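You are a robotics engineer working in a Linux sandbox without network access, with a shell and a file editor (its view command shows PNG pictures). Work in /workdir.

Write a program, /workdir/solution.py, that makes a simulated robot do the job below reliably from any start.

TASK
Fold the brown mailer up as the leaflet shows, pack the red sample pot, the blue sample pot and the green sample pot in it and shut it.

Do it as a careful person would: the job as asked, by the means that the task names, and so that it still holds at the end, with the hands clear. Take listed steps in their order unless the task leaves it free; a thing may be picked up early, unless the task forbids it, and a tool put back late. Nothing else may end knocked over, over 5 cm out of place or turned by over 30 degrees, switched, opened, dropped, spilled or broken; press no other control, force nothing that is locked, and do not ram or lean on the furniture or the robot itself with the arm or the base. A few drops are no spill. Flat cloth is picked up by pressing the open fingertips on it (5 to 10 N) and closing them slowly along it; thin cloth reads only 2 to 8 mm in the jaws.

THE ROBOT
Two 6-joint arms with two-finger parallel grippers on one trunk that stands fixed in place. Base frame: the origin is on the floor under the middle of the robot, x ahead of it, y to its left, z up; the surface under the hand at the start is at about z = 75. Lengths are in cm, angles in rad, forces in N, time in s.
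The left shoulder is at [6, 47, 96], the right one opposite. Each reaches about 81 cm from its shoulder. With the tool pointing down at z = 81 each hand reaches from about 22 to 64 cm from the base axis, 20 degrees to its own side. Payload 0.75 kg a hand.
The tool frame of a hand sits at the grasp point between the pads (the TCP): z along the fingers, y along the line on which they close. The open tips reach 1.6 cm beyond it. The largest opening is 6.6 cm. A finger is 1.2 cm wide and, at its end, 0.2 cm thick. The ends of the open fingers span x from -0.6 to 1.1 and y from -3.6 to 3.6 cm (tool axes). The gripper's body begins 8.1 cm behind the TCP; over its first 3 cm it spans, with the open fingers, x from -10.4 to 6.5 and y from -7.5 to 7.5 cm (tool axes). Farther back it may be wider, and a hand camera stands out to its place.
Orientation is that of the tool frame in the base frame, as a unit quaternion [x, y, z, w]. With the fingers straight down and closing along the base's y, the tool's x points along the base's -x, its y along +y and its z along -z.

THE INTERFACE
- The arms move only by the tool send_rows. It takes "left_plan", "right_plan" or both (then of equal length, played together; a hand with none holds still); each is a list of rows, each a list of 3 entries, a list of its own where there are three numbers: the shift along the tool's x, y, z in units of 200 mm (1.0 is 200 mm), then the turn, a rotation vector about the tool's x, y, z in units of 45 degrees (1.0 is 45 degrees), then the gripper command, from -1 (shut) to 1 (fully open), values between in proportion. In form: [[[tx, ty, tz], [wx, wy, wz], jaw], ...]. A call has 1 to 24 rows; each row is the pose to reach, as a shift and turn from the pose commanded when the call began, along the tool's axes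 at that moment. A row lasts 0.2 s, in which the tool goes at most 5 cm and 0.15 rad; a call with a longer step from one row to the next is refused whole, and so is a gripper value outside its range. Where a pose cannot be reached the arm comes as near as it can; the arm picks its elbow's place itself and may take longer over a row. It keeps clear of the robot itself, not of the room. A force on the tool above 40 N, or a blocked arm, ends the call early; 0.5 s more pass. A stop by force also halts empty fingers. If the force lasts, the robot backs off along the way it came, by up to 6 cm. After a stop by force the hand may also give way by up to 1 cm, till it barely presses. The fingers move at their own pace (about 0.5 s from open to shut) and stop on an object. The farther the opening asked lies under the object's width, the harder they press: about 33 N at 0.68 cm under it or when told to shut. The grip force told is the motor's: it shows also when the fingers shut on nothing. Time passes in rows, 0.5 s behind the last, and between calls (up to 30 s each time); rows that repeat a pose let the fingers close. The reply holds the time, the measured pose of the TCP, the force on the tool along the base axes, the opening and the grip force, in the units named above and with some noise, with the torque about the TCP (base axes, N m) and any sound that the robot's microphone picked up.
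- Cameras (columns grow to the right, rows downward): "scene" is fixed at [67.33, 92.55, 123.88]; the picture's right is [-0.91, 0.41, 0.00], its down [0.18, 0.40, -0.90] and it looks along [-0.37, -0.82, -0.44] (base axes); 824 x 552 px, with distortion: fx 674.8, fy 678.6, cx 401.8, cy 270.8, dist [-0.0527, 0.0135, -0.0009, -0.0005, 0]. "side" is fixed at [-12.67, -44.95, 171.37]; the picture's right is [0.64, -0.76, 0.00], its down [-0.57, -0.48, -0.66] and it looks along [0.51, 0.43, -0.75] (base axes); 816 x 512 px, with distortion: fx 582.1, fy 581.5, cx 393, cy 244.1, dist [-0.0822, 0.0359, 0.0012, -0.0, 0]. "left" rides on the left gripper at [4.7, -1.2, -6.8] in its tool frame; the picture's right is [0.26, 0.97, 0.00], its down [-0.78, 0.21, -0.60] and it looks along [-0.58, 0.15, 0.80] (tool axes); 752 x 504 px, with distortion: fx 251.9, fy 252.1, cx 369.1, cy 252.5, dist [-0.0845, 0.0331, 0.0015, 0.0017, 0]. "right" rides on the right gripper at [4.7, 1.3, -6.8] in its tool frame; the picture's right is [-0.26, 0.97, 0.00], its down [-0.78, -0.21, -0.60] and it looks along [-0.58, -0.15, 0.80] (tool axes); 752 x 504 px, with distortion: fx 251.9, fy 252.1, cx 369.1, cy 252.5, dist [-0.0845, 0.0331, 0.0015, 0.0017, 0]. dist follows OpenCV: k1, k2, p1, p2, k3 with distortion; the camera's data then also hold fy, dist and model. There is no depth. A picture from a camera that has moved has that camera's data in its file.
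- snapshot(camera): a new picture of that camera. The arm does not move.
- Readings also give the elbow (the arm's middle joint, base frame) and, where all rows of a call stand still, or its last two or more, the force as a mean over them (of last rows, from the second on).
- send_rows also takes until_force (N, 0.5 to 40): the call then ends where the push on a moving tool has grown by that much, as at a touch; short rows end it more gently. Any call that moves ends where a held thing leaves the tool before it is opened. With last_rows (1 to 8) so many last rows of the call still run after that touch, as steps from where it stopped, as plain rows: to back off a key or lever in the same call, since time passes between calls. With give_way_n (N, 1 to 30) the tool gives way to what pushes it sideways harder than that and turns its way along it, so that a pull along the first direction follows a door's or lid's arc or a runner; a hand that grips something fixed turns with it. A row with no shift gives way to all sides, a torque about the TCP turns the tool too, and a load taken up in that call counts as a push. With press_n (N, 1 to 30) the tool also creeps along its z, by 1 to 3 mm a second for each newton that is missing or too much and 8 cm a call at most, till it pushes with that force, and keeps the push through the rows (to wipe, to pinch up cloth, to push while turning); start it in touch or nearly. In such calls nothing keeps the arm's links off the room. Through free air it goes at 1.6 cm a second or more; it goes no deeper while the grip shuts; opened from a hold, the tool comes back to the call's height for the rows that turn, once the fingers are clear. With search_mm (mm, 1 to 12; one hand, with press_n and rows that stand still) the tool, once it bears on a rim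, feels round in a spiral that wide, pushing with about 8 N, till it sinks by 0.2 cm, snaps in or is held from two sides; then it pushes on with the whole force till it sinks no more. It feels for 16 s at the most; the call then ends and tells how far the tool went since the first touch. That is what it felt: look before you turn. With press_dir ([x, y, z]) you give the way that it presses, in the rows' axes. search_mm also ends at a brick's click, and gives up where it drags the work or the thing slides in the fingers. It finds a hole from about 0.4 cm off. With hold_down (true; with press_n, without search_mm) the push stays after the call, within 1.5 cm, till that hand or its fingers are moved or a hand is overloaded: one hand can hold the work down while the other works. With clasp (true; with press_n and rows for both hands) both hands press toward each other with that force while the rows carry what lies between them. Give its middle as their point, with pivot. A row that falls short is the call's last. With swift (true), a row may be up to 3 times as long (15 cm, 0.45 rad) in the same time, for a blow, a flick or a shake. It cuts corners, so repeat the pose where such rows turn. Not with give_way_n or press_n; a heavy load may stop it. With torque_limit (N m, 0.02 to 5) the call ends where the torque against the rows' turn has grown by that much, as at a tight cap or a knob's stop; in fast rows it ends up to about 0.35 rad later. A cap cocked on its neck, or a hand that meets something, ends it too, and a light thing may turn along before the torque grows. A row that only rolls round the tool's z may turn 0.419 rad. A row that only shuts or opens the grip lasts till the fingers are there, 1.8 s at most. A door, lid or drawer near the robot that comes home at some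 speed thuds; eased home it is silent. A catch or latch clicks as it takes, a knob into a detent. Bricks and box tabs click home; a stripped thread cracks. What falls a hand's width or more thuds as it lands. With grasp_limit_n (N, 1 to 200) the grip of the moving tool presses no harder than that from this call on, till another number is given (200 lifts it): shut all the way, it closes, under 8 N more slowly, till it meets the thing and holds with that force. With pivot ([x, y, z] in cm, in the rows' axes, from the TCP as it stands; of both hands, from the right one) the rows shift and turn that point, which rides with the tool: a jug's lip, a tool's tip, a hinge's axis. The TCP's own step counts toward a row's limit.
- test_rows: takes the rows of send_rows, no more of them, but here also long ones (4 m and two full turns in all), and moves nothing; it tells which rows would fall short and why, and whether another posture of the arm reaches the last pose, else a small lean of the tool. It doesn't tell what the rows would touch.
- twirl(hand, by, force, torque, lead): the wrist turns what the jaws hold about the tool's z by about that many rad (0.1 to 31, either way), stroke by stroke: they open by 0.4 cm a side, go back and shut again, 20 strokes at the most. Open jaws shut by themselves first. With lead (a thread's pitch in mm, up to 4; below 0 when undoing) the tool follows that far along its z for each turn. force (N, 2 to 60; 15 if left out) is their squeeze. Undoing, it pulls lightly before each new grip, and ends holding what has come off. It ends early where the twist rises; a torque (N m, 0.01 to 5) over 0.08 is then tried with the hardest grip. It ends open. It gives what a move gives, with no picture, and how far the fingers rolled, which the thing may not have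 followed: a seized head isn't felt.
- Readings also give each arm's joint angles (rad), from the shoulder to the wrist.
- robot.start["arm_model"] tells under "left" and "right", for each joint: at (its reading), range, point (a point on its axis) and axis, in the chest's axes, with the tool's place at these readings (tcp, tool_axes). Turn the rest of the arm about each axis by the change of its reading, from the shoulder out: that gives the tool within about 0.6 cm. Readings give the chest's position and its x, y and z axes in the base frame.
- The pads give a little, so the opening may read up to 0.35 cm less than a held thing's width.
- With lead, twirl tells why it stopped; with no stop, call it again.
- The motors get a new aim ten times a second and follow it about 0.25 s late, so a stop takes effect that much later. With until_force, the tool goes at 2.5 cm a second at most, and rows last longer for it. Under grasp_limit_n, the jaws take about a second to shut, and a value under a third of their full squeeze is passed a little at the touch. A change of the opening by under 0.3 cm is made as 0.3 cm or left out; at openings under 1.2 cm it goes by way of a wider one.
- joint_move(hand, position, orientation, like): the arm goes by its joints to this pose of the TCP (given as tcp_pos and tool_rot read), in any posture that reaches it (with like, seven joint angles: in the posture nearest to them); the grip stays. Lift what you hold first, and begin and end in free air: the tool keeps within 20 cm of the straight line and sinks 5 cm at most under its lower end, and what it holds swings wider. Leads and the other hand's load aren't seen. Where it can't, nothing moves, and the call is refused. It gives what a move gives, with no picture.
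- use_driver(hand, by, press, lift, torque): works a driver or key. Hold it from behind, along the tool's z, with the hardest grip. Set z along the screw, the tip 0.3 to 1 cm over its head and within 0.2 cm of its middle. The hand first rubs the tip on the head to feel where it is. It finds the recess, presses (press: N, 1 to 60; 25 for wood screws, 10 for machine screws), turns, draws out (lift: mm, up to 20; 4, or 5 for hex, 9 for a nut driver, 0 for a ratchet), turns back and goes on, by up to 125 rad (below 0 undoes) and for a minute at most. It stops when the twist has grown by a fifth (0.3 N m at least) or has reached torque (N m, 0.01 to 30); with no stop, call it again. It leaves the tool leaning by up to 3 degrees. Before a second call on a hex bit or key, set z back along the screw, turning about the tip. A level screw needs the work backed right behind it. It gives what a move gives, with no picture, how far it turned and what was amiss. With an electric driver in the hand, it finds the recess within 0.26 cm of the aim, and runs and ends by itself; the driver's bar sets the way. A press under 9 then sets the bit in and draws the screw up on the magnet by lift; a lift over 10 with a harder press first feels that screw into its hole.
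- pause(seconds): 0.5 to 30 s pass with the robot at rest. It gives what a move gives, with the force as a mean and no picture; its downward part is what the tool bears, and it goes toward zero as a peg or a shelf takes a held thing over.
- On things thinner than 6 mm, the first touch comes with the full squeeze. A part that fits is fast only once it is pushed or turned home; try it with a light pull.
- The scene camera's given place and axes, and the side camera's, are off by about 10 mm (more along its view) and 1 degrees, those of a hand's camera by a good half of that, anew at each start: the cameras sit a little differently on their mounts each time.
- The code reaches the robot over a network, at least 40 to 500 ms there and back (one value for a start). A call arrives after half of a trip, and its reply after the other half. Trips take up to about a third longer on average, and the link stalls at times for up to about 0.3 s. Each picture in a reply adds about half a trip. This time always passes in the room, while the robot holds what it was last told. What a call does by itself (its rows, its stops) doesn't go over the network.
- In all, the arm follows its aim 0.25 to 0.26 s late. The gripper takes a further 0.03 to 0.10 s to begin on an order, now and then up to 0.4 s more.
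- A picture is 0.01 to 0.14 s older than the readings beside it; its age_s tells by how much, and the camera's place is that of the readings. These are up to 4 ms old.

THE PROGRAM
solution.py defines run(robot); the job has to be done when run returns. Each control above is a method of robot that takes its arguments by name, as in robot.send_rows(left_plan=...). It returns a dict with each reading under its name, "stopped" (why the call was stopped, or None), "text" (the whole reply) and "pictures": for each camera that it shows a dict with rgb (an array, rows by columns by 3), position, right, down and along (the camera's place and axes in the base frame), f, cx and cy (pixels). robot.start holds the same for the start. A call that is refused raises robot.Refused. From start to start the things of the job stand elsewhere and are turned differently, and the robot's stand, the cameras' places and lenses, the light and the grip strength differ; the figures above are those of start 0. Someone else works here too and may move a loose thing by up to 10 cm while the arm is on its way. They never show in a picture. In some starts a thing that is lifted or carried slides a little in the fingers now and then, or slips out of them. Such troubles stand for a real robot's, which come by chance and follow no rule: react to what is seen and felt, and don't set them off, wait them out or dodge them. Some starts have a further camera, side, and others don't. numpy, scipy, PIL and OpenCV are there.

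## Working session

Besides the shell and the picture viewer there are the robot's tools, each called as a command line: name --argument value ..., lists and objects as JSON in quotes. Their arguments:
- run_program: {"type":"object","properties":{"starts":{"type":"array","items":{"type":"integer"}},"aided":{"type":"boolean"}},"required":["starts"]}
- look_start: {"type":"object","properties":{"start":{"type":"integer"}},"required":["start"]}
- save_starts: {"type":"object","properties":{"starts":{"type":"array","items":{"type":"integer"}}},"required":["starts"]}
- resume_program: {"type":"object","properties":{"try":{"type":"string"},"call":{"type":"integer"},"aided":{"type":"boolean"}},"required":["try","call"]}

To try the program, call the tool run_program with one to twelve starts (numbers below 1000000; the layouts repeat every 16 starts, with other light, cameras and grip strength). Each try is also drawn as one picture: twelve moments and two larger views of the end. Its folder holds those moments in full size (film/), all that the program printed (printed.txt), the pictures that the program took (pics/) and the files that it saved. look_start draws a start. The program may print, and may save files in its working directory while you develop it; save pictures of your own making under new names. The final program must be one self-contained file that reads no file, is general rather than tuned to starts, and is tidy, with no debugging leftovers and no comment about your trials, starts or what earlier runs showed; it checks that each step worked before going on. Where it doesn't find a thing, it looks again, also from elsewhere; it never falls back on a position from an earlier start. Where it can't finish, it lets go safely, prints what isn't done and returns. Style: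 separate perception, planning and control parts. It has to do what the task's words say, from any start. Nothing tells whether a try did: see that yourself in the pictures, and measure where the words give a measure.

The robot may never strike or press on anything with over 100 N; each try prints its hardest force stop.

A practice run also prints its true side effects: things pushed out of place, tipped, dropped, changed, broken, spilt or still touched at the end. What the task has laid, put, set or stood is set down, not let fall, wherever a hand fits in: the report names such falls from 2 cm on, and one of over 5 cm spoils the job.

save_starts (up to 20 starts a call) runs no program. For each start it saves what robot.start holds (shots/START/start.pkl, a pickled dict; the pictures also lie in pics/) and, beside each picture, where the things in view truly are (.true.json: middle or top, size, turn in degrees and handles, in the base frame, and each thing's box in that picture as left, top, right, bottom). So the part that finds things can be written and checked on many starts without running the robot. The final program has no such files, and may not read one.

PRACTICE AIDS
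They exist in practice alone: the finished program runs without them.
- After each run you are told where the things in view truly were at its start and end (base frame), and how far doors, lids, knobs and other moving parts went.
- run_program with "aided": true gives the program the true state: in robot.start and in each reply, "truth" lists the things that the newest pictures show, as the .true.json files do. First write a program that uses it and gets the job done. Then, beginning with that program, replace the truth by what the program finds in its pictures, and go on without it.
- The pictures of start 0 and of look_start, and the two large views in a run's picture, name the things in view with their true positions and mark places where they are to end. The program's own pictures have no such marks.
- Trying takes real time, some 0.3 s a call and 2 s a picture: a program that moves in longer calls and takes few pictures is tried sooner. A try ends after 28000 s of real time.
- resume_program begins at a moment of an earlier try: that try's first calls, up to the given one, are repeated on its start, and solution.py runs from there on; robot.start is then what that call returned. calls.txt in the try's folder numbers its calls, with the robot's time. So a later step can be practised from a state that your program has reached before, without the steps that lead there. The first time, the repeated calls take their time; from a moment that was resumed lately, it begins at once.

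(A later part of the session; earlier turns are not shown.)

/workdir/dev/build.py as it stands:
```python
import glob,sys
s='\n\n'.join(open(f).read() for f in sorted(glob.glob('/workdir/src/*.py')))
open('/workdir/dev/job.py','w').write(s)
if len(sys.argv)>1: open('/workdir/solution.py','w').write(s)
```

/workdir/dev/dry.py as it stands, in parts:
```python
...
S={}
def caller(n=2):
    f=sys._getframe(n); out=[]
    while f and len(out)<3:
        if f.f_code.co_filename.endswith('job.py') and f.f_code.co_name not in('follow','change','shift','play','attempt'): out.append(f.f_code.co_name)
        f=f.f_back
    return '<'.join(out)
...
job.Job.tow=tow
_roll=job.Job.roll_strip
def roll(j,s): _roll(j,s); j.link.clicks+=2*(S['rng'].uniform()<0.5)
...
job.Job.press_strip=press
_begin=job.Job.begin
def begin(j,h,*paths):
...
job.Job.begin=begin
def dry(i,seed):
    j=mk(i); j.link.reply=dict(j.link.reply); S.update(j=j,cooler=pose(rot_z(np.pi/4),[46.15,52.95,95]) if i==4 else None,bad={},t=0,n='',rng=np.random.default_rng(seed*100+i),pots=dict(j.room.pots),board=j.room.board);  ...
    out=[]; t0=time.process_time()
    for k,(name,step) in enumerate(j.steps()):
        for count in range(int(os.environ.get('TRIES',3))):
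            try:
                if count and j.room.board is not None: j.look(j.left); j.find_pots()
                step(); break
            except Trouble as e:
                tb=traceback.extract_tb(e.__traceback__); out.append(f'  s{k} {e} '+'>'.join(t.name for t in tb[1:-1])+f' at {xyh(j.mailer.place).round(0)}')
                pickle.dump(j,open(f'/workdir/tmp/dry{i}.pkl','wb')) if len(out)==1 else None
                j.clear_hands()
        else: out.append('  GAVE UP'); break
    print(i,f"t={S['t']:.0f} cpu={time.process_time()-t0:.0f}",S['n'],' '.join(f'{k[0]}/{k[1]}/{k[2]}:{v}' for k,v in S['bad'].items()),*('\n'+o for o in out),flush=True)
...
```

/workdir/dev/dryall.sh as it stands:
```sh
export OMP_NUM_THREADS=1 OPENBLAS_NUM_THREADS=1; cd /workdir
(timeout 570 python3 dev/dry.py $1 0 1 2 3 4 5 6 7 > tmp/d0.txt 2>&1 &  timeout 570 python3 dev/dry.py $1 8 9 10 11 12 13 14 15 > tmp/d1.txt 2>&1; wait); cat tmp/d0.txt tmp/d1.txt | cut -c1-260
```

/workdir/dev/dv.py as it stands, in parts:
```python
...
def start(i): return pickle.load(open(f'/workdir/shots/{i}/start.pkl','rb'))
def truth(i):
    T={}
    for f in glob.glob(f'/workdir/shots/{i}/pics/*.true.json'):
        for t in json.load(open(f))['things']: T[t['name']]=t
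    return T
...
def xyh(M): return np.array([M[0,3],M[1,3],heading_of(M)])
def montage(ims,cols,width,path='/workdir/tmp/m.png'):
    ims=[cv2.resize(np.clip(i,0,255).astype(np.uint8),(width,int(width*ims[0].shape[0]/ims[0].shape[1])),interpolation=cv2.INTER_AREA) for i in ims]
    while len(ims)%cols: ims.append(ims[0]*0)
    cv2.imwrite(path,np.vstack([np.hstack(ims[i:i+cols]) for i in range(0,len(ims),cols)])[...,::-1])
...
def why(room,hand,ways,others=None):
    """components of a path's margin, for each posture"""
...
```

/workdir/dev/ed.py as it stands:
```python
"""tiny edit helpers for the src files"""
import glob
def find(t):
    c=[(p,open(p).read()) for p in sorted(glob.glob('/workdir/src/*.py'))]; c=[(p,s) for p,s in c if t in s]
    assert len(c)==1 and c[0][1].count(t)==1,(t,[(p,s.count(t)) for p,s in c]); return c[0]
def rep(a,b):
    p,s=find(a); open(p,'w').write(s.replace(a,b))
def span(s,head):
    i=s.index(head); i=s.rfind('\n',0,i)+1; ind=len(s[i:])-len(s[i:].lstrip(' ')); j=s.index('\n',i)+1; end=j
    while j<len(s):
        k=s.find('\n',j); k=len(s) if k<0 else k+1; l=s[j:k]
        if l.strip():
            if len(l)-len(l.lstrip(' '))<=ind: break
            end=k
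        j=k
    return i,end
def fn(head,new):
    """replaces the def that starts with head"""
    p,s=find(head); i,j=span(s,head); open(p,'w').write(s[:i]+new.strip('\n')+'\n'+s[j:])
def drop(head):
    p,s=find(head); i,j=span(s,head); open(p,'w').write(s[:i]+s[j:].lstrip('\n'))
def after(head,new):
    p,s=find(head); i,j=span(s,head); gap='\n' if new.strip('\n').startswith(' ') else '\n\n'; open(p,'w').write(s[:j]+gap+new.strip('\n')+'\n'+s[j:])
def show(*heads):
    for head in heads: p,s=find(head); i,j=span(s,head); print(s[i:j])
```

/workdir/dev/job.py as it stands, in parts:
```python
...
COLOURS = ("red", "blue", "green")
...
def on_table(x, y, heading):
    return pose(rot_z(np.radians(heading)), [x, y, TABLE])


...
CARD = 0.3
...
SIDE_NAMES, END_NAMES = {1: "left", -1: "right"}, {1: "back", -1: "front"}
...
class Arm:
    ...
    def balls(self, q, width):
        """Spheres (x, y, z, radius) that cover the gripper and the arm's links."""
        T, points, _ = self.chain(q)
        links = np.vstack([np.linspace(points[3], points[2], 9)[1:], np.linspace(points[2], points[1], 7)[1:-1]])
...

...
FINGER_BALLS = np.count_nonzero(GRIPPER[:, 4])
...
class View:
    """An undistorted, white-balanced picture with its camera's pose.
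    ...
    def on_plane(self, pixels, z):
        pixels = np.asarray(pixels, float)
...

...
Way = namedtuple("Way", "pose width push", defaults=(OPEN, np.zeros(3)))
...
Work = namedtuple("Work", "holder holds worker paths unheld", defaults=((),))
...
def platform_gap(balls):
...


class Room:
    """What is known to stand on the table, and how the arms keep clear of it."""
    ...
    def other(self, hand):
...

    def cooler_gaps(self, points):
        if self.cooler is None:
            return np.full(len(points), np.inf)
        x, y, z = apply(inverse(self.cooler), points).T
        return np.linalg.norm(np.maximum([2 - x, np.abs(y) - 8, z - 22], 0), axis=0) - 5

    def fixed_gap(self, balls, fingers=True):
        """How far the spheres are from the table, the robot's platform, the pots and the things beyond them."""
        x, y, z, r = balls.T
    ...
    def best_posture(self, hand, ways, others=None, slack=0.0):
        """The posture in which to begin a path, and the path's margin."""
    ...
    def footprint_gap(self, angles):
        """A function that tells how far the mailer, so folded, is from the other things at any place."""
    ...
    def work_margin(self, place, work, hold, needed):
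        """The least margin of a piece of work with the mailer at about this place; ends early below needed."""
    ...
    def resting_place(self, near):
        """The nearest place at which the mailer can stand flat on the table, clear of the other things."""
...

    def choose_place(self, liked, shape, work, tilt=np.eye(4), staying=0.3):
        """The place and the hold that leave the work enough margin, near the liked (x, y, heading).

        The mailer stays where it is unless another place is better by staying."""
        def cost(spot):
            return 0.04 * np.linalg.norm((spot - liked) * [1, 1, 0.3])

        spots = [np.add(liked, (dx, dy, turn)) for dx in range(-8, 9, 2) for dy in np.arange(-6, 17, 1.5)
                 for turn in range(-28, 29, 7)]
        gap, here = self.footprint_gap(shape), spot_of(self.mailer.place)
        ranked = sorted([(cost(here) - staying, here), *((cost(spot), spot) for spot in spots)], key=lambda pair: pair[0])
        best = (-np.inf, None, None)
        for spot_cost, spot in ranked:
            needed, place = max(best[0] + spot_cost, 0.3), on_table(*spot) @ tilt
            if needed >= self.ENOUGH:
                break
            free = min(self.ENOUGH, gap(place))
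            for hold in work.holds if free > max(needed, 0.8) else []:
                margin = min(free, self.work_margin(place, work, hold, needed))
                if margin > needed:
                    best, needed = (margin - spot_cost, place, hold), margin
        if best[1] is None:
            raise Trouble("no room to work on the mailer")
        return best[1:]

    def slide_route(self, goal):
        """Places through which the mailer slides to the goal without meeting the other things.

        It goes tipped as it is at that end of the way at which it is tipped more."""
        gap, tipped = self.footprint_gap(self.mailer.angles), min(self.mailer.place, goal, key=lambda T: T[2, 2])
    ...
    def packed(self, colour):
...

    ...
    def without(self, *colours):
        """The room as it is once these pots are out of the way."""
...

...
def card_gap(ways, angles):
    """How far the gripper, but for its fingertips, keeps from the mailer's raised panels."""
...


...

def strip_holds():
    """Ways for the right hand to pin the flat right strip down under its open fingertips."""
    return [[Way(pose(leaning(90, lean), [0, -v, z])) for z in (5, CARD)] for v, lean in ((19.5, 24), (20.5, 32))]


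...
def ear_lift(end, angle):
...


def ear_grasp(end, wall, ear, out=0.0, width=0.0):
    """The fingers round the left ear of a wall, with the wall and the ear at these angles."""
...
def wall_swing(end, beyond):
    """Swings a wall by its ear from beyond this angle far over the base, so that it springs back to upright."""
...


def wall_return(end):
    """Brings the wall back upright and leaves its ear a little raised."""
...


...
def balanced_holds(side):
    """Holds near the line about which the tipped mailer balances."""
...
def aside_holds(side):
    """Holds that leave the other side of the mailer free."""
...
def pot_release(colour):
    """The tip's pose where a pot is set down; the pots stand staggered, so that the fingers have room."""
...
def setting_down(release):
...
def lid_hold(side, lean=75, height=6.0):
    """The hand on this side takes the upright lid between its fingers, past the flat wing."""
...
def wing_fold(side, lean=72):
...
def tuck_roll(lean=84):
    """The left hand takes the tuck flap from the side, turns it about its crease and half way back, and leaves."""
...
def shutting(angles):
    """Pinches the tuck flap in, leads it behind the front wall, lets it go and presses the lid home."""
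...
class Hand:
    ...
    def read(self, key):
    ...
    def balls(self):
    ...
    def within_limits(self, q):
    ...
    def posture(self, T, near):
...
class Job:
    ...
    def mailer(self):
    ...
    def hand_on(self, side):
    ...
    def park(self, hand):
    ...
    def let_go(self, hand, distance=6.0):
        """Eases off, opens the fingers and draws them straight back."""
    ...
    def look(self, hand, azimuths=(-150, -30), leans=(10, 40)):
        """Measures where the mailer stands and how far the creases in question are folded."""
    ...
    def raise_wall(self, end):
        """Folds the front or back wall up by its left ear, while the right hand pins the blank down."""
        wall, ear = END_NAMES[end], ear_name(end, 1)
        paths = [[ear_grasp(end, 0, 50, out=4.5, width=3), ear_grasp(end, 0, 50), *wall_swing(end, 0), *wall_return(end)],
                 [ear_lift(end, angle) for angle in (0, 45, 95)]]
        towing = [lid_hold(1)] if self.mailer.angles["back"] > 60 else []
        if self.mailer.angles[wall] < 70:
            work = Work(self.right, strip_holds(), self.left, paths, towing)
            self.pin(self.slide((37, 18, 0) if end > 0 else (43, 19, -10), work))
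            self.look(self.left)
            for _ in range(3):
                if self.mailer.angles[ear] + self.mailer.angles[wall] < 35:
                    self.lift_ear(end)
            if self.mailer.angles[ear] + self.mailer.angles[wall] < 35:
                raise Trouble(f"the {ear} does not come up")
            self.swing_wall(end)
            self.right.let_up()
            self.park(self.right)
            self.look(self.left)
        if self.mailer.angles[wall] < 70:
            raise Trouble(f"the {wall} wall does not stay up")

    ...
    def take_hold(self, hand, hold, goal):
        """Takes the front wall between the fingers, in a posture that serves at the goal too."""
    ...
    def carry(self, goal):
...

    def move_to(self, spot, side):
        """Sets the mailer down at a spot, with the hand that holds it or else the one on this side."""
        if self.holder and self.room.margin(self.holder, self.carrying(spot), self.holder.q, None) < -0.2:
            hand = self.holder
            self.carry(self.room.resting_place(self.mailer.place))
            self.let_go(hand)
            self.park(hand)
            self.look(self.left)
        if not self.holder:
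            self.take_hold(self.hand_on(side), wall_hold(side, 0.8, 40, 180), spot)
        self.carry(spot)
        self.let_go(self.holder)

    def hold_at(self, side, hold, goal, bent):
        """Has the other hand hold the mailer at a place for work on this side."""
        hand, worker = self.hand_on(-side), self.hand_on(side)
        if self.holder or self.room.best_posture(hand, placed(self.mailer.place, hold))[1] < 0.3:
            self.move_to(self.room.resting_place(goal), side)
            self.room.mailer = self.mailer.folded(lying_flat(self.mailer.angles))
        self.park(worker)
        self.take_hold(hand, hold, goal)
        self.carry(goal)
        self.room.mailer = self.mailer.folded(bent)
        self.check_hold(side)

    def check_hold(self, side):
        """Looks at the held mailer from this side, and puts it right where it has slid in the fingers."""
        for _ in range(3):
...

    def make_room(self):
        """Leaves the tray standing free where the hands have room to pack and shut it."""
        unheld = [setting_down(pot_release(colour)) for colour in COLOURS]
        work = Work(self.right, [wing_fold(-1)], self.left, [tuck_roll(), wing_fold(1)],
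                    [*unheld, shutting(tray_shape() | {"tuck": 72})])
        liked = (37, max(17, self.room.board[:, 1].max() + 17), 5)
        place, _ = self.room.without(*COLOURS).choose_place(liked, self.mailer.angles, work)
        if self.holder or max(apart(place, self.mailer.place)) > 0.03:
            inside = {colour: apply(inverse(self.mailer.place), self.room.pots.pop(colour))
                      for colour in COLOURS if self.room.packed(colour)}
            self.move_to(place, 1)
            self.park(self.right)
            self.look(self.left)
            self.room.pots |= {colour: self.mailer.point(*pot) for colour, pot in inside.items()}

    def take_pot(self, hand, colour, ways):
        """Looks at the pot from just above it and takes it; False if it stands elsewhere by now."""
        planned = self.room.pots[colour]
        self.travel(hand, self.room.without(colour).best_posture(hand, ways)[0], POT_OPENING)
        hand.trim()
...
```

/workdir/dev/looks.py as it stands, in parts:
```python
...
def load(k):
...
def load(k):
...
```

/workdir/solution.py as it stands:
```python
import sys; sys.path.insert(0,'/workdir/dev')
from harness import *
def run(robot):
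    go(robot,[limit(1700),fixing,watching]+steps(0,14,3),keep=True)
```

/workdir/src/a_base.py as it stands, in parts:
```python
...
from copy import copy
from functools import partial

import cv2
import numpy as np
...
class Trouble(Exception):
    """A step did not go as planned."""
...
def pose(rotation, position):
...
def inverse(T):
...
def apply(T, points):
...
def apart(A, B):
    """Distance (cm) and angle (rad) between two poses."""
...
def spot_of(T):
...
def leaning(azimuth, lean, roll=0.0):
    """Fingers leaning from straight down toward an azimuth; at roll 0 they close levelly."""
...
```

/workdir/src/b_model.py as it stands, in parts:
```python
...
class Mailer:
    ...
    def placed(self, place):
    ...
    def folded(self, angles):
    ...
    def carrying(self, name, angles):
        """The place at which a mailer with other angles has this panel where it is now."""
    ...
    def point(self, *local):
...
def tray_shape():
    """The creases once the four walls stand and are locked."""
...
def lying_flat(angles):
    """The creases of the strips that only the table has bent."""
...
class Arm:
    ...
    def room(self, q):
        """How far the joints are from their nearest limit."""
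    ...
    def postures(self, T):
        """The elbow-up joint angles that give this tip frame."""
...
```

```bash
cd /workdir; cat > tmp/e1.py <<'E'
import sys; sys.path.insert(0,'/workdir/dev')
from ed import *
fn('    def move_to','''
    def put_down(self, spot):
        """Sets the held mailer down at a spot or, where its hand cannot get there, close to where it is."""
        hand = self.holder
        reachable = self.room.margin(hand, self.carrying(spot), hand.q, None) > -0.2
        self.carry(spot if reachable else self.room.resting_place(self.mailer.place))
        self.let_go(hand)
        self.room.mailer = self.mailer.folded(lying_flat(self.mailer.angles))

    def move_to(self, spot):
        """Brings the standing mailer to a spot on the table, with a hand and a hold that have room at both places."""
        def margin(option):
            hand, hold = option
            path = [*placed(self.mailer.place, hold), Way(spot @ hold[-1].pose, 0.0)]
            return min(self.room.best_posture(hand, path)[1], card_gap(hold, self.mailer.angles), 0.6)
        hand, hold = max(((self.hand_on(side), hold) for side in SIDE_NAMES
                          for hold in balanced_holds(side) + aside_holds(side)), key=margin)
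        self.park(self.room.other(hand))
        self.take_hold(hand, hold, spot)
        self.put_down(spot)
''')
fn('    def hold_at','''
    def hold_at(self, side, hold, goal, bent):
        """Has the other hand hold the mailer at a place for work on this side."""
        hand, worker = self.hand_on(-side), self.hand_on(side)
        if self.holder:
            self.put_down(self.room.resting_place(goal))
        if self.room.best_posture(hand, placed(self.mailer.place, hold))[1] < 0.3:
            self.move_to(self.room.resting_place(goal))
        self.park(worker)
        self.take_hold(hand, hold, goal)
        self.carry(goal)
        self.room.mailer = self.mailer.folded(bent)
        self.check_hold(side)
''')
fn('    def make_room','''
    def make_room(self):
        """Leaves the tray standing free where the hands have room to pack and shut it."""
        unheld = [setting_down(pot_release(colour)) for colour in COLOURS]
        work = Work(self.right, [wing_fold(-1)], self.left, [tuck_roll(), wing_fold(1)],
                    [*unheld, shutting(tray_shape() | {"tuck": 72})])
        liked = (37, max(17, self.room.board[:, 1].max() + 17), 5)
        place, _ = self.room.without(*COLOURS).choose_place(liked, self.mailer.angles, work)
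        if self.holder or max(apart(place, self.mailer.place)) > 0.03:
            inside = {colour: apply(inverse(self.mailer.place), self.room.pots.pop(colour))
                      for colour in COLOURS if self.room.packed(colour)}
            if self.holder:
                self.put_down(place)
            if max(apart(place, self.mailer.place)) > 0.03:
                self.move_to(place)
            self.park(self.right)
            self.look(self.left)
            self.room.pots |= {colour: self.mailer.point(*pot) for colour, pot in inside.items()}
''')
E
python3 tmp/e1.py; python3 dev/build.py; python3 - <<'E'
s=open('/workdir/dev/dry.py').read()
i=s.index('_roll=job.Job.roll_strip'); j=s.index('_begin=job.Job.begin')
s=s[:i]+'''_seat=job.Job.seat_tabs
def seat(j,h):
    _seat(j,h); r=S['rng'].uniform()
    if r<0.55: j.link.clicks+=2
    elif r<0.8: j.shapes=j.shapes[1:]; S['n']+='H'
    else: S['n']+='G'
job.Job.seat_tabs=seat
'''+s[j:]
open('/workdir/dev/dry.py','w').write(s)
E
bash dev/dryall.sh 11
```

```text
0 t=1267 cpu=46 ddtH 
1 t=1240 cpu=17 dt 
2 t=1403 cpu=31 dtHHG  
  s9 the tabs of the left wall do not click home  at [45. 15.  7.]
3 t=1432 cpu=16 dtHGGG  
  s9 the tabs of the left wall do not click home  at [37. 15.  3.]
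4 t=96 cpu=22   
  s2 no room to work on the mailer raise_wall>slide at [30. 18. 65.] 
  s2 no room to work on the mailer raise_wall>slide at [31. 19. 66.] 
  s2 no room to work on the mailer raise_wall>slide at [31. 20. 65.] 
  GAVE UP
5 t=1237 cpu=18 dtG 
6 t=1730 cpu=49 dtHGGHGHGH  
  s9 the tabs of the left wall do not click home  at [38. 17.  0.] 
  s9 the tabs of the left wall do not click home  at [47. 13.  0.]
7 t=1303 cpu=23 ddtH 
8 t=1300 cpu=30 ddtGH 
9 t=1191 cpu=15 ddt 
10 t=1229 cpu=21 dtH 
11 t=1201 cpu=17 dt 
12 t=1191 cpu=16 t 
13 t=1274 cpu=19 dtG 
14 t=1353 cpu=23 dtHH 
15 t=1502 cpu=31 ddtGHHG  
  s9 the tabs of the left wall do not click home  at [39. 13. 27.]
```

```bash
cd /workdir; python3 - <<'E'
import sys; sys.path.insert(0,'dev')
from dv import *
T=truth(4)
for n,t in T.items():
    if not n.startswith('brown mailer '): print(n,{k:v for k,v in t.items() if k in('centre','top','size','yaw')})
S=start(4); print(S['pictures'].keys())
montage([S['pictures'][c]['rgb'] for c in S['pictures']],2,760)
E
ls runs | grep -E "start(4|20|36|52|68)$"
```

```text
brown mailer {'centre': [30.0, 18.4, 75.1], 'size': [18.6, 11.8, 0.3], 'yaw': -25.0}
red sample pot {'centre': [44.7, -11.2, 77.2], 'size': [3.8, 3.8, 3.4], 'yaw': -45.0}
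blue sample pot {'centre': [50.0, -5.8, 77.2], 'size': [3.8, 3.8, 3.4], 'yaw': -45.0}
green sample pot {'centre': [55.2, -0.5, 77.2], 'size': [3.8, 3.8, 3.4], 'yaw': -45.0}
sample board {'centre': [50.0, -5.8, 75.2], 'size': [9.0, 25.0, 0.5], 'yaw': -45.0}
blue cold water paddle {'centre': [49.6, 49.3, 95.0]}
dict_keys(['scene', 'right', 'left', 'side'])
029_start4
030_start4
034_start4
043_start4
044_start4
045_start4
068_start36
```

View /workdir/tmp/m.png

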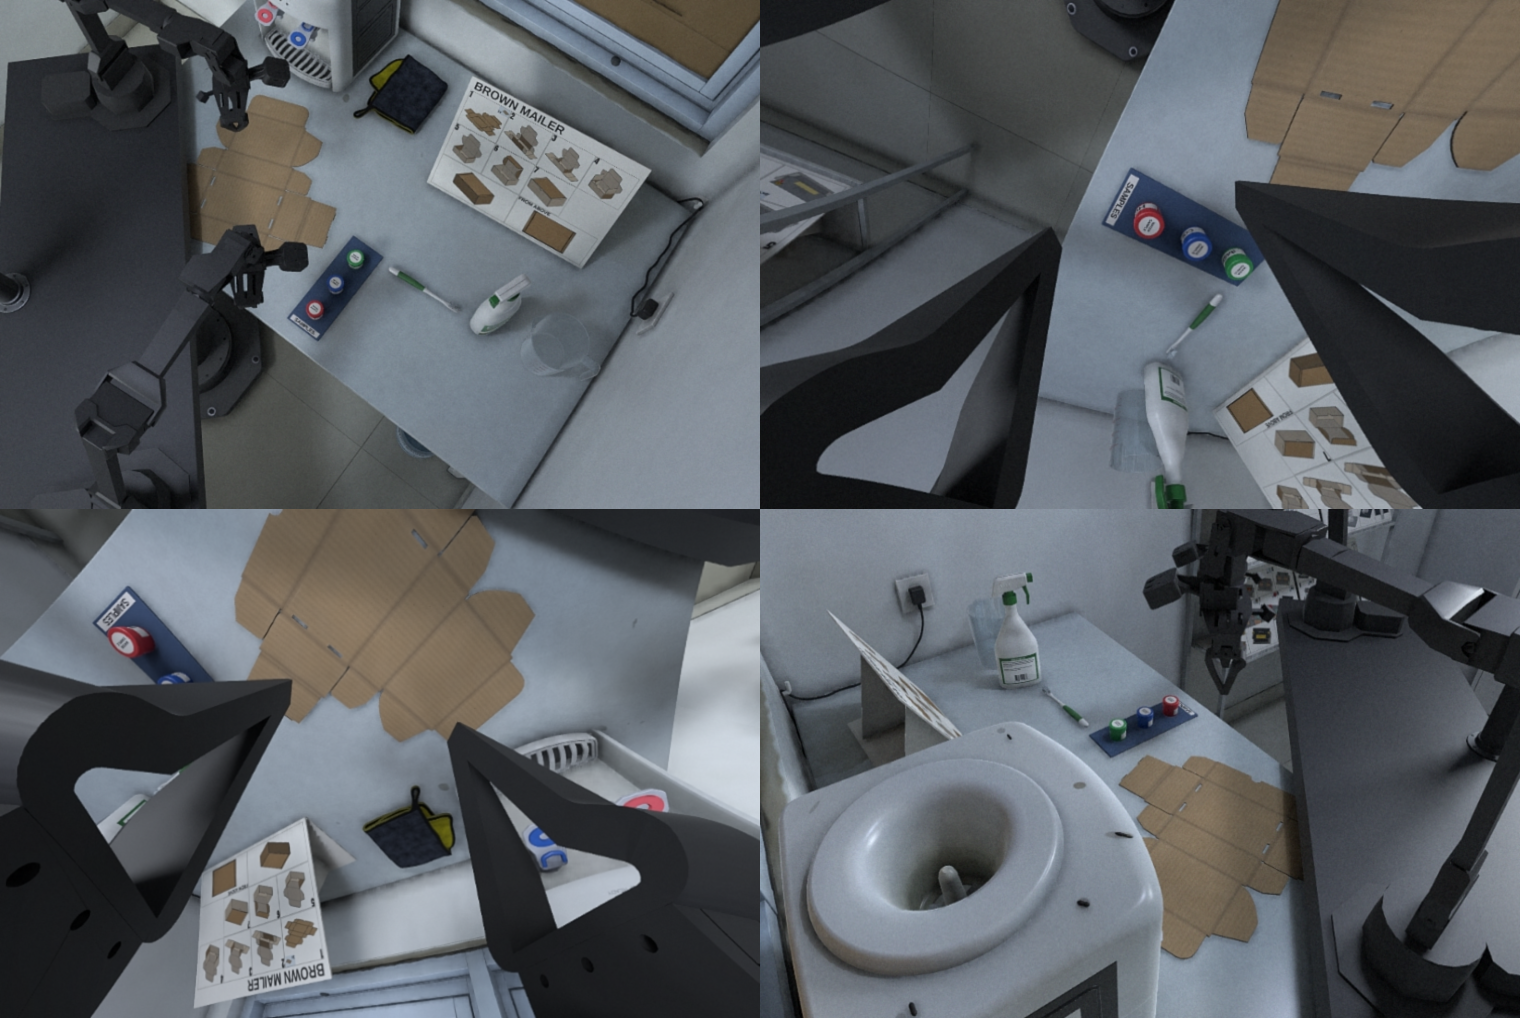

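```bash
cd /workdir; cat > tmp/a2.py <<'E'
import sys; sys.path.insert(0,'/workdir/dev'); sys.path.insert(0,'/workdir/tmp')
from dv import *
import job
sys.modules['__main__'].__dict__.update({k:v for k,v in job.__dict__.items() if not k.startswith('__')})
j=pickle.load(open('tmp/dry4.pkl','rb')); R=j.room
for h in j.hands.values(): h.offsets=h.offsets*0
end=1
paths=[[ear_grasp(end,0,50,out=4.5,width=3),ear_grasp(end,0,50),*wall_swing(end,0),*wall_return(end)],[ear_lift(end,a) for a in (0,45,95)]]
gap=R.footprint_gap({}); res=[]
for h in range(-35,29,7):
  for y in np.arange(9,26,1.5):
    for x in range(27,46,2):
        P=on_table(x,y,h); g=gap(P)
        if g<0.3: continue
        a=R.best_posture(j.left,placed(P,paths[0]),None,1.5)[1]
        if a<-2: continue
        b=R.best_posture(j.left,placed(P,paths[1]),None,1.5)[1]; c=max(R.best_posture(j.right,placed(P,k),None,1.5)[1] for k in strip_holds())
        res.append((min(g,a,b,c),x,y,h,g,a,b,c))
res.sort(reverse=True)
for r in res[:8]: print(np.round(r,1))
for r in res[:3]:
  P=on_table(*r[1:4]); ways=placed(P,paths[0]); why(R,j.left,ways)
  q=R.best_posture(j.left,ways,None,1.5)[0]
  for i,w in enumerate(ways):
    q=j.left.posture(w.pose,q); b=j.left.arm.balls(q,w.width); g=R.cooler_gaps(b[:,:3])-b[:,3]; k=g.argmin()
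    if g[k]<1.5: print('   ',i,k-FINGER_BALLS,g[k].round(1),apply(inverse(R.cooler),b[k,:3]).round(1),b[k,3])
E
python3 tmp/a2.py
```

```text
[-0.3 31.  18.  -7.   0.6 -0.3  4.2  1.1]
[-1.7 33.  19.5 -7.   0.4 -1.7  4.4  2.8]
[-1.7 29.  19.5 -7.   2.  -1.7  3.9 -0.6]
[-1.7 29.  18.  -7.   0.6 -1.7  3.9 -0.6]
[-1.8 31.  19.5 -7.   1.5 -1.8  4.2  1.1]
[ -1.9  29.   21.  -14.    0.8  -1.6   4.2  -1.9]
[ -2.8  27.   22.5 -14.    0.7  -1.8   3.9  -2.8]
[ -2.8  27.   21.  -14.    0.7  -1.2   4.   -2.8]
   left [ 0.1  0.8  1.5  0.6  1.5 -0.4] lim/sing/fixed/far/other [ 1.6  4.9 -0.3  7.7 99. ] breaks at 13: [ 0.04  0.64  2.04  1.14  1.14 -2.95] -> [array([ 0.06,  0.61,  2.06,  1.13,  1.1 , -3.07]), array([ 0.06,  0.61,  2.06, -2.01, -1.1 ,  
   left [ 0.1  0.8  1.5 -2.5 -1.5  2.7] lim/sing/fixed/far/other [ 2.4  4.9 -0.3  7.7 99. ] 
    0 25 -0.3 [ -3.8 -13.9  -0.8] 3.6
   left [ 0.1  0.8  1.4  0.6  1.6 -0.4] lim/sing/fixed/far/other [ 2.2  5.2 -1.7  5.7 99. ] breaks at 13: [-0.    0.67  1.96  1.09  1.18 -2.91] -> [array([ 0.01,  0.64,  1.98,  1.07,  1.14, -3.04]), array([ 0.01,  0.64,  1.98, -2.07, -1.14,  
   left [ 0.1  0.8  1.4 -2.6 -1.6  2.7] lim/sing/fixed/far/other [ 3.4  5.1 -1.7  5.7 99. ] 
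    0 26 -1.7 [ -3.2 -11.9   1.5] 3.2
    1 26 1.1 [ -5.3 -13.7  -1.8] 3.2
    7 25 -0.4 [-6.2 -0.9 -6.4] 3.6
    8 25 -0.9 [-5.7 -2.6 -5.5] 3.6
    9 25 0.6 [-7.2 -2.7 -3.9] 3.6
    17 25 0.6 [-7.2 -2.7 -3.9] 3.6
    18 25 -0.9 [-5.7 -2.6 -5.5] 3.6
    19 25 -0.4 [-6.2 -0.9 -6.4] 3.6
    22 25 -0.8 [-5.7  8.4 -6.4] 3.6
   left [ 0.1  0.7  1.6  0.6  1.5 -0.5] lim/sing/fixed/far/other [ 0.7  4.9 -1.6  9.7 99. ] breaks at 13: [-0.    0.61  2.12  1.13  1.13 -3.01] -> [array([ 0.02,  0.58,  2.15,  1.12,  1.09, -3.14]), array([ 0.02,  0.58,  2.15, -2.02, -1.09,  
   left [ 0.1  0.7  1.6 -2.6 -1.5  2.7] lim/sing/fixed/far/other [ 1.3  4.9 -1.6  9.7 99. ] 
    0 25 -1.6 [ -4.1 -11.4  -0.8] 3.6
    1 25 1.3 [ -6.4 -13.2  -4.2] 3.6
```

```bash
cd /workdir; cat > tmp/e1.py <<'E'
import sys; sys.path.insert(0,'/workdir/dev')
from ed import *
fn('    def cooler_gaps','''
    def cooler_gaps(self, points):
        """How far the points are from the water cooler, a box with a bowed front."""
        if self.cooler is None:
            return np.full(len(points), np.inf)
        x, y, z = apply(inverse(self.cooler), points).T
        return np.max([np.hypot(np.minimum(x - 18.5, 0), y) - 21.5, np.abs(y) - 12.5, z - 27], 0)
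''')
rep("if free > max(needed, 0.8) else []","if free > max(needed, 0.5) else []")
E
python3 tmp/e1.py; python3 dev/build.py; export OMP_NUM_THREADS=1; (python3 dev/dry.py 1 4 & python3 dev/dry.py 2 4; wait; python3 dev/dry.py 3 4 & python3 dev/dry.py 4 4; wait) | cut -c1-220
```

```text
4 t=96 cpu=26   
  s2 no room to work on the mailer raise_wall>slide at [30. 18. 65.] 
  s2 no room to work on the mailer raise_wall>slide at [30. 19. 66.] 
  s2 no room to work on the mailer raise_wall>slide at [30. 19. 66.] 
  GAVE UP
4 t=96 cpu=27   
  s2 no room to work on the mailer raise_wall>slide at [30. 18. 65.] 
  s2 no room to work on the mailer raise_wall>slide at [30. 19. 65.] 
  s2 no room to work on the mailer raise_wall>slide at [30. 19. 65.] 
  GAVE UP
4 t=96 cpu=26   
  s2 no room to work on the mailer raise_wall>slide at [30. 18. 65.] 
  s2 no room to work on the mailer raise_wall>slide at [30. 18. 65.] 
  s2 no room to work on the mailer raise_wall>slide at [30. 18. 65.] 
  GAVE UP
4 t=96 cpu=26   
  s2 no room to work on the mailer raise_wall>slide at [30. 18. 65.] 
  s2 no room to work on the mailer raise_wall>slide at [30. 19. 64.] 
  s2 no room to work on the mailer raise_wall>slide at [30. 19. 64.] 
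  GAVE UP
```

```bash
cd /workdir; python3 tmp/a2.py | cut -c1-130; cat tmp/p1.py
```

```text
[ 0.3 31.  18.  -7.   0.6  0.3  4.2  1.1]
[-0.3 31.  19.5 -7.   1.5 -0.3  4.2  1.1]
[-0.7 33.  19.5 -7.   0.4 -0.7  4.4  2.8]
[-1.7 29.  21.  -7.   3.4 -1.7  3.8 -0.6]
[-1.7 29.  19.5 -7.   2.  -1.7  3.9 -0.6]
[-1.7 29.  18.  -7.   0.6 -1.7  3.9 -0.6]
[-1.7 31.  21.  -7.   2.6 -1.7  4.1  1.1]
[ -1.9  31.   21.  -14.    0.5  -1.9   4.5  -1.1]
   left [ 0.1  0.8  1.5  0.6  1.5 -0.4] lim/sing/fixed/far/other [ 1.6  4.9  1.2  7.7 99. ] breaks at 13: [ 0.04  0.64  2.04  1.14
   left [ 0.1  0.8  1.5 -2.5 -1.5  2.7] lim/sing/fixed/far/other [ 2.4  4.9  1.2  7.7 99. ] 
    0 25 1.2 [ -3.8 -13.9  -0.8] 3.6
   left [ 0.1  0.8  1.5  0.6  1.5 -0.4] lim/sing/fixed/far/other [ 1.5  5.1 -0.3  7.7 99. ] breaks at 13: [-0.    0.64  2.04  1.11
   left [ 0.1  0.8  1.5 -2.6 -1.5  2.7] lim/sing/fixed/far/other [ 2.3  5.1 -0.3  7.7 99. ] 
    0 25 -0.3 [ -2.7 -12.8  -0.8] 3.6
    7 25 1.0 [-7.6  0.5 -6.4] 3.6
    8 25 0.6 [-7.1 -1.2 -5.5] 3.6
    18 25 0.6 [-7.1 -1.2 -5.5] 3.6
    19 25 1.0 [-7.6  0.5 -6.4] 3.6
   left [ 0.1  0.8  1.4  0.6  1.6 -0.4] lim/sing/fixed/far/other [ 2.2  5.2 -0.7  5.7 99. ] breaks at 13: [-0.    0.67  1.96  1.09
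   left [ 0.1  0.8  1.4 -2.6 -1.6  2.7] lim/sing/fixed/far/other [ 3.4  5.1 -0.7  5.7 99. ] 
    0 25 -0.7 [ -1.3 -14.2  -0.8] 3.6
    7 25 -0.4 [-6.2 -0.9 -6.4] 3.6
    8 25 -0.7 [-5.7 -2.6 -5.5] 3.6
    9 25 0.8 [-7.2 -2.7 -3.9] 3.6
    17 25 0.8 [-7.2 -2.7 -3.9] 3.6
    18 25 -0.7 [-5.7 -2.6 -5.5] 3.6
    19 25 -0.4 [-6.2 -0.9 -6.4] 3.6
    22 25 0.6 [-5.7  8.4 -6.4] 3.6
import sys; sys.path.insert(0,'/workdir/dev')
from dv import *
class Fake:
    def __init__(s,i): s.start=start(i)
def mk(i):
    j=Job(Fake(i)); T=truth(i); j.room.mailer=Mailer(true_place(T['brown mailer']))
    P=[np.array([*T[c+' sample pot']['centre'][:2],78.9]) for c in COLOURS]; j.room.pots=dict(zip(COLOURS,P)); d=unit(P[2]-P[0])[:2]; n=d[::-1]*[1,-1]
    j.room.board=np.array([P[1][:2]+a*12.5*d+b*5*n for a,b in((1,1),(1,-1),(-1,-1),(-1,1))]); return j
if __name__=='__main__':
  for i in (0,1,2,4,6,8,10):
    j=mk(i); s=f'{i}'
    for end in (1,-1):
        t0=time.time()
        paths = [[ear_grasp(end, 0, 50, out=4.5, width=3), *wall_swing(end, 50)], [ear_lift(end, a) for a in (0, 45, 95)]]
        try:
            goal,hold=j.room.choose_place((39, 19, 0) if end > 0 else (43, 19, -10), [j.mailer.angles],j.right, strip_holds(), j.left, paths)
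            s+=f' {xyh(goal)} v{hold[0].pose[1,3]} {j.room.work_margin(goal,j.right,hold,j.left,paths,0):.1f} {time.time()-t0:.0f}s'; s+=f' n{len(j.room.slide_route(goal))}'
            j.room.mailer=Mailer(goal,{'back':88})
        except Trouble as e: s+=f' {e} {time.time()-t0:.0f}s'
    print(s)
```

```bash
cd /workdir; cat > tmp/e1.py <<'E'
import sys; sys.path.insert(0,'/workdir/dev')
from ed import *
fn('    def choose_place','''
    def choose_place(self, liked, shape, work, tilt=np.eye(4), staying=0.3):
        """The place and the hold that leave the work enough margin, near the liked (x, y, heading).

        The mailer stays where it is unless another place is better by staying."""
        gap, here = self.footprint_gap(shape), spot_of(self.mailer.place)

        def cost(spot):
            return 0.04 * np.linalg.norm((spot - liked) * [1, 1, 0.3]) - staying * (spot is here)

        def best_of(spots, best):
            for spot in sorted(spots, key=cost):
                needed, place = max(best[0] + cost(spot), 0.0), on_table(*spot) @ tilt
                if needed >= self.ENOUGH:
                    break
                free = min(self.ENOUGH, gap(place))
                for hold in work.holds if free > max(needed, 0.5) else []:
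                    margin = min(free, self.work_margin(place, work, hold, needed))
                    if margin > needed:
                        best, needed = (margin - cost(spot), spot, hold), margin
            return best
        coarse = product(range(-8, 9, 2), np.arange(-6, 17, 1.5), range(-28, 29, 7))
        best = best_of([here, *np.add(liked, list(coarse))], (-np.inf, None, None))
        if best[1] is None:
            raise Trouble("no room to work on the mailer")
        if best[1] is not here:
            best = best_of(best[1] + np.multiply(list(product((-1, 0, 1), repeat=3)), (1, 0.75, 3.5)), best)
        return on_table(*best[1]) @ tilt, best[2]
''')
rep("from functools import partial\n","from functools import partial\nfrom itertools import product\n")
E
python3 tmp/e1.py; python3 dev/build.py; export OMP_NUM_THREADS=1; (python3 dev/dry.py 1 4 & python3 dev/dry.py 2 4; wait; python3 dev/dry.py 3 4 & python3 dev/dry.py 4 4; wait) | cut -c1-220
```

```text
4 t=311 cpu=80 ddddd  
  s3 no room to work on the mailer raise_wall>slide at [32. 18. -7.] 
  s3 no room to work on the mailer raise_wall>slide at [32. 18. -8.] 
  s3 no room to work on the mailer raise_wall>slide at [32. 18. -9.] 
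  GAVE UP
4 t=323 cpu=86 dddddd  
  s3 no room to work on the mailer raise_wall>slide at [30. 18. -7.] 
  s3 no room to work on the mailer raise_wall>slide at [30. 18. -8.] 
  s3 no room to work on the mailer raise_wall>slide at [30. 18. -7.] 
  GAVE UP
4 t=304 cpu=75 ddddd  
  s3 no room to work on the mailer raise_wall>slide at [30. 17. -7.] 
  s3 no room to work on the mailer raise_wall>slide at [31. 17. -7.] 
  s3 no room to work on the mailer raise_wall>slide at [31. 17. -5.] 
  GAVE UP
4 t=333 cpu=88 ddddddd  
  s3 no room to work on the mailer raise_wall>slide at [31. 18. -7.] 
  s3 no room to work on the mailer raise_wall>slide at [31. 18. -6.] 
  s3 no room to work on the mailer raise_wall>slide at [31. 18. -6.] 
  GAVE UP
```

```bash
cd /workdir; cat > tmp/a2.py <<'E'
import sys; sys.path.insert(0,'/workdir/dev'); sys.path.insert(0,'/workdir/tmp')
from dv import *
import job
sys.modules['__main__'].__dict__.update({k:v for k,v in job.__dict__.items() if not k.startswith('__')})
j=pickle.load(open('tmp/dry4.pkl','rb')); R=j.room
for h in j.hands.values(): h.offsets=h.offsets*0
end=-1
paths=[[ear_grasp(end,0,50,out=4.5,width=3),ear_grasp(end,0,50),*wall_swing(end,0),*wall_return(end)],[ear_lift(end,a) for a in (0,45,95)],lid_hold(1)]
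gap=R.footprint_gap(j.mailer.angles); res=[]
for h in range(-45,22,7):
  for y in np.arange(12,34,2):
    for x in range(29,52,2):
        P=on_table(x,y,h); g=gap(P)
        if g<0.3: continue
        a=R.best_posture(j.left,placed(P,paths[0]),None,1.5)[1]
        if a<-2: continue
        b=R.best_posture(j.left,placed(P,paths[1]),None,1.5)[1]; c=max(R.best_posture(j.right,placed(P,k),None,1.5)[1] for k in strip_holds())
        d=R.best_posture(j.left,placed(P,paths[2]),None,1.5)[1]
        res.append((min(g,a,b,c),x,y,h,g,a,b,c,d))
res.sort(reverse=True)
for r in res[:12]: print(np.round(r,1))
for r in res[:3]:
  P=on_table(*r[1:4]); ways=placed(P,paths[0]); why(R,j.left,ways); why(R,j.left,placed(P,paths[2]))
E
python3 tmp/a2.py | cut -c1-110
```

```text
[ -0.4  39.   12.  -31.    4.8  -0.4   4.6   0.2   0.7]
[ -1.2  37.   12.  -31.    8.8  -0.7   4.3  -1.2   1.4]
[ -1.7  35.   12.  -24.    7.5  -1.7   3.6  -1.   -0.9]
[ -1.9  35.   12.  -31.    6.8  -0.3   4.   -1.9   1.6]
[ -2.   37.   12.  -24.    4.7  -2.    3.9   0.5  -0.9]
[ -3.6  35.   16.  -38.    5.1  -1.6   4.3  -3.6   0.4]
[ -3.6  35.   14.  -38.    5.1   0.2   4.4  -3.6   1. ]
[ -3.6  35.   12.  -38.    5.1   1.    4.4  -3.6   0.9]
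[ -3.6  33.   14.  -31.    4.8  -1.8   3.7  -3.6  -0.5]
[ -3.6  33.   14.  -38.    3.1  -0.    4.1  -3.6   1.8]
[ -3.6  33.   12.  -31.    4.8  -0.8   3.8  -3.6   1.4]
[ -3.6  33.   12.  -38.    3.1   1.3   4.2  -3.6   1.7]
   left [0.1 0.4 2.3 1.5 0.8 1.6] lim/sing/fixed/far/other [ 1.6  4.2  2.7 16.9 99. ] breaks at 5: [0.28 0.62 
   left [ 0.1  0.4  2.3 -1.7 -0.8 -1.5] lim/sing/fixed/far/other [ 1.2  4.2 -0.4  5.1 99. ] 
   left [ 0.1  1.   0.9  1.2  1.8 -2. ] lim/sing/fixed/far/other [ 2.8 11.2  1.1  1.  99. ] 
   left [ 0.1  1.   0.9 -2.  -1.8  1.1] lim/sing/fixed/far/other [99. 99. 99. 99. 99.] breaks at 0: [ 0.13  1.
   left [0.1 0.4 2.4 1.5 0.8 1.6] lim/sing/fixed/far/other [ 2.   4.   2.7 18.9 99. ] breaks at 5: [0.29 0.58 
   left [ 0.1  0.4  2.4 -1.6 -0.8 -1.6] lim/sing/fixed/far/other [ 2.   4.  -0.7  7.1 99. ] 
   left [ 0.1  1.   1.1  1.1  1.8 -2.1] lim/sing/fixed/far/other [ 4.1 11.   1.4  3.  99. ] 
   left [ 0.1  1.   1.1 -2.  -1.8  1. ] lim/sing/fixed/far/other [ 0.4 11.   1.4  3.  99. ] 
   left [0.2 0.3 2.6 1.8 0.7 1.4] lim/sing/fixed/far/other [ 0.6  3.3 -0.7 22.1 99. ] breaks at 6: [0.29 0.54 
   left [ 0.2  0.3  2.6 -1.3 -0.7 -1.8] lim/sing/fixed/far/other [ 1.9  3.3 -1.3 11.8 99. ] 
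   left [ 0.1  0.8  1.4  1.2  1.7 -2.3] lim/sing/fixed/far/other [ 6.9 10.1 -0.9  8.5 99. ] 
   left [ 0.1  0.8  1.4 -2.  -1.7  0.9] lim/sing/fixed/far/other [ 2.6 10.1 -0.9  8.5 99. ] 
```

```bash
cd /workdir; python3 -c "
import sys; sys.path.insert(0,'dev')
from ed import *
show('def handover_spots')
from dv import *
S=start(4); v=View(S['pictures']['right'],[]); k=752/760
print(v.on_plane(np.array([[1128-760,160],[1062-760,300],[1160-760,90]])*k,75))
v=View(S['pictures']['side'],[]); k=816/760
print(v.on_plane(np.array([[260,318],[400,428],[500,500]])*k,75))
"; cat > tmp/e1.py <<'E'
import sys; sys.path.insert(0,'/workdir/dev')
from ed import *
fn('def strip_holds','''
def strip_holds(end):
    """Ways for the right hand to pin the flat right strip down; for the back wall it keeps out of the wing's way."""
    spots = ((19.5, 24), (20.5, 32)) if end > 0 else ((17.2, 24), (20.5, 32))
    return [[Way(pose(leaning(90, lean), [0, -v, z])) for z in (5, CARD)] for v, lean in spots]
''')
rep("strip_holds(), self.left","strip_holds(end), self.left")
rep("np.arange(-6, 17, 1.5), range(-28","np.arange(-9, 17, 1.5), range(-28")
E
python3 tmp/e1.py; python3 dev/build.py; cat >> dev/dry.py <<'E'
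E
python3 - <<'E'
s=open('/workdir/dev/dry.py').read()
s=s.replace("def dry(i,seed):","""if os.environ.get('PL'):
    _cp=job.Room.choose_place
    def cp(r,*a,**k):
        x=_cp(r,*a,**k); print('   place',caller(),xyh(x[0]).round(1),x[1][-1].pose[:3,3].round(1)); return x
    job.Room.choose_place=cp
    _pp=job.Job.put_pot
    def pp(j,h,c,rel,rise): print('   put',c,h.name,rel[:3,3].round(1)); _pp(j,h,c,rel,rise)
    job.Job.put_pot=pp
def dry(i,seed):""")
open('/workdir/dev/dry.py','w').write(s)
E
export OMP_NUM_THREADS=1; (PL=1 python3 dev/dry.py 1 4 & python3 dev/dry.py 2 4; wait; python3 dev/dry.py 3 4 & python3 dev/dry.py 4 4; wait) | cut -c1-200
```

```text
    def handover_spots(self):
        """Free spots for a pot within the reach of both hands, the handiest first."""
        card = cKDTree(self.mailer.points()[:, :2])
        spots = [(x, y) for x in np.arange(26, 49, 2.0) for y in np.arange(-14, 14, 2.0)]
        spots = [spot for spot in spots if abs(self.depth_in_board(spot)) > 3 and card.query(spot)[0] > 5.5
                 and all(np.linalg.norm(pot[:2] - spot) > 7 for pot in self.pots.values())]
        return [self.pot_top(spot) for spot in sorted(spots, key=lambda spot: np.linalg.norm(np.subtract(spot, (33, 1))))]

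[[ 38.07 -11.48  75.  ]
 [ 58.84 -29.58  75.  ]
 [ 31.97  -6.29  75.  ]]
[[67.24 32.11 75.  ]
 [39.8  48.63 75.  ]
 [25.41 56.43 75.  ]]
   place slide<raise_wall [31. 18. -7.] [  0.  -19.5   0.3]
   place slide<raise_wall [31. 18. -7.] [  0.  -19.5   0.3]
   place slide<raise_wall [31. 18. -7.] [  0.  -19.5   0.3]
   place slide<raise_wall [31. 18. -7.] [  0.  -19.5   0.3]
   place slide<raise_wall [31. 18. -7.] [  0.  -19.5   0.3]
   place slide<raise_wall [31.1 18.  -6.8] [  0.  -19.5   0.3]
   place slide<raise_wall [ 38.    9.2 -27.5] [  0.  -17.2   0.3]
   place slide<raise_wall [ 38.    9.2 -27.5] [  0.  -17.2   0.3]
   place slide<raise_wall [ 38.    9.2 -27.5] [  0.  -17.2   0.3]
4 t=311 cpu=77 ddddd  
  s3 the left arm has no room for its path raise_wall>slide>tow>tow>reach>begin at [32. 18. -7.] 
  s3 the left arm has no room for its path raise_wall>slide>tow>tow>reach>begin at [32. 18. -8.] 
  s3 the left arm has no room for its path raise_wall>slide>tow>tow>reach>begin at [32. 18. -9.] 
  GAVE UP
4 t=323 cpu=84 dddddd  
  s3 the left arm has no room for its path raise_wall>slide>tow>tow>reach>begin at [30. 18. -7.] 
  s3 the left arm has no room for its path raise_wall>slide>tow>tow>reach>begin at [30. 18. -8.] 
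  s3 the left arm has no room for its path raise_wall>slide>tow>tow>reach>begin at [30. 18. -7.] 
  GAVE UP
4 t=304 cpu=80 ddddd  
  s3 the left arm has no room for its path raise_wall>slide>tow>tow>reach>begin at [30. 17. -7.] 
  s3 the left arm has no room for its path raise_wall>slide>tow>tow>reach>begin at [31. 17. -7.] 
  s3 the left arm has no room for its path raise_wall>slide>tow>tow>reach>begin at [31. 17. -5.] 
  GAVE UP
4 t=333 cpu=91 ddddddd  
  s3 the left arm has no room for its path raise_wall>slide>tow>tow>reach>begin at [31. 18. -7.] 
  s3 the left arm has no room for its path raise_wall>slide>tow>tow>reach>begin at [31. 18. -6.] 
  s3 the left arm has no room for its path raise_wall>slide>tow>tow>reach>begin at [31. 18. -6.] 
  GAVE UP
```

```bash
cd /workdir; cat > tmp/a3.py <<'E'
exec(open('tmp/a2.py').read().split('gap=R.foot')[0])
gap=R.footprint_gap(j.mailer.angles)
def comp(P,ways):
    ways=placed(P,ways); best=None
    for q in j.left.arm.postures(ways[0].pose):
        c=[]
        for w in ways:
            f=j.left.posture(w.pose,q)
            if f is None or np.abs(f-q).max()>1.0: c=None; break
            q=f; b=j.left.arm.balls(q,w.width); g=R.cooler_gaps(b[:,:3])-b[:,3]; c.append((15*j.left.within_limits(q),platform_gap(b),g.min(),g.argmin()-FINGER_BALLS,*apply(inverse(R.cooler),b[g.argmin(),:3])))
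        if c: c=np.array(c); print('   lim %.1f@%d plat %.1f@%d cool %.1f@%d'%(c[:,0].min(),c[:,0].argmin(),c[:,1].min(),c[:,1].argmin(),c[:,2].min(),c[:,2].argmin()),c[c[:,2].argmin(),3:].round(1),c[8:14,2].round(1))
for s in ((38.5,18,0),(38,16.5,-5),(37.5,15,-10),(36,14,-10),(37,13.5,-17),(35,12,-17),(35,16,0),(37,20,8)):
    P=on_table(*s); print(s,round(gap(P),1)); comp(P,paths[0])
E
python3 tmp/a3.py
```

```text
(38.5, 18, 0) 0.7
(38, 16.5, -5) 1.1
(37.5, 15, -10) 1.6
(36, 14, -10) 1.9
(37, 13.5, -17) 2.8
   lim 1.0@0 plat -0.9@1 cool -3.3@22 [25.  -2.5 -5.8 -6.4] [6.  6.7 6.9 6.7 6.6 6.8]
(35, 12, -17) 4.0
(35, 16, 0) 1.7
(37, 20, 8) 1.6
```

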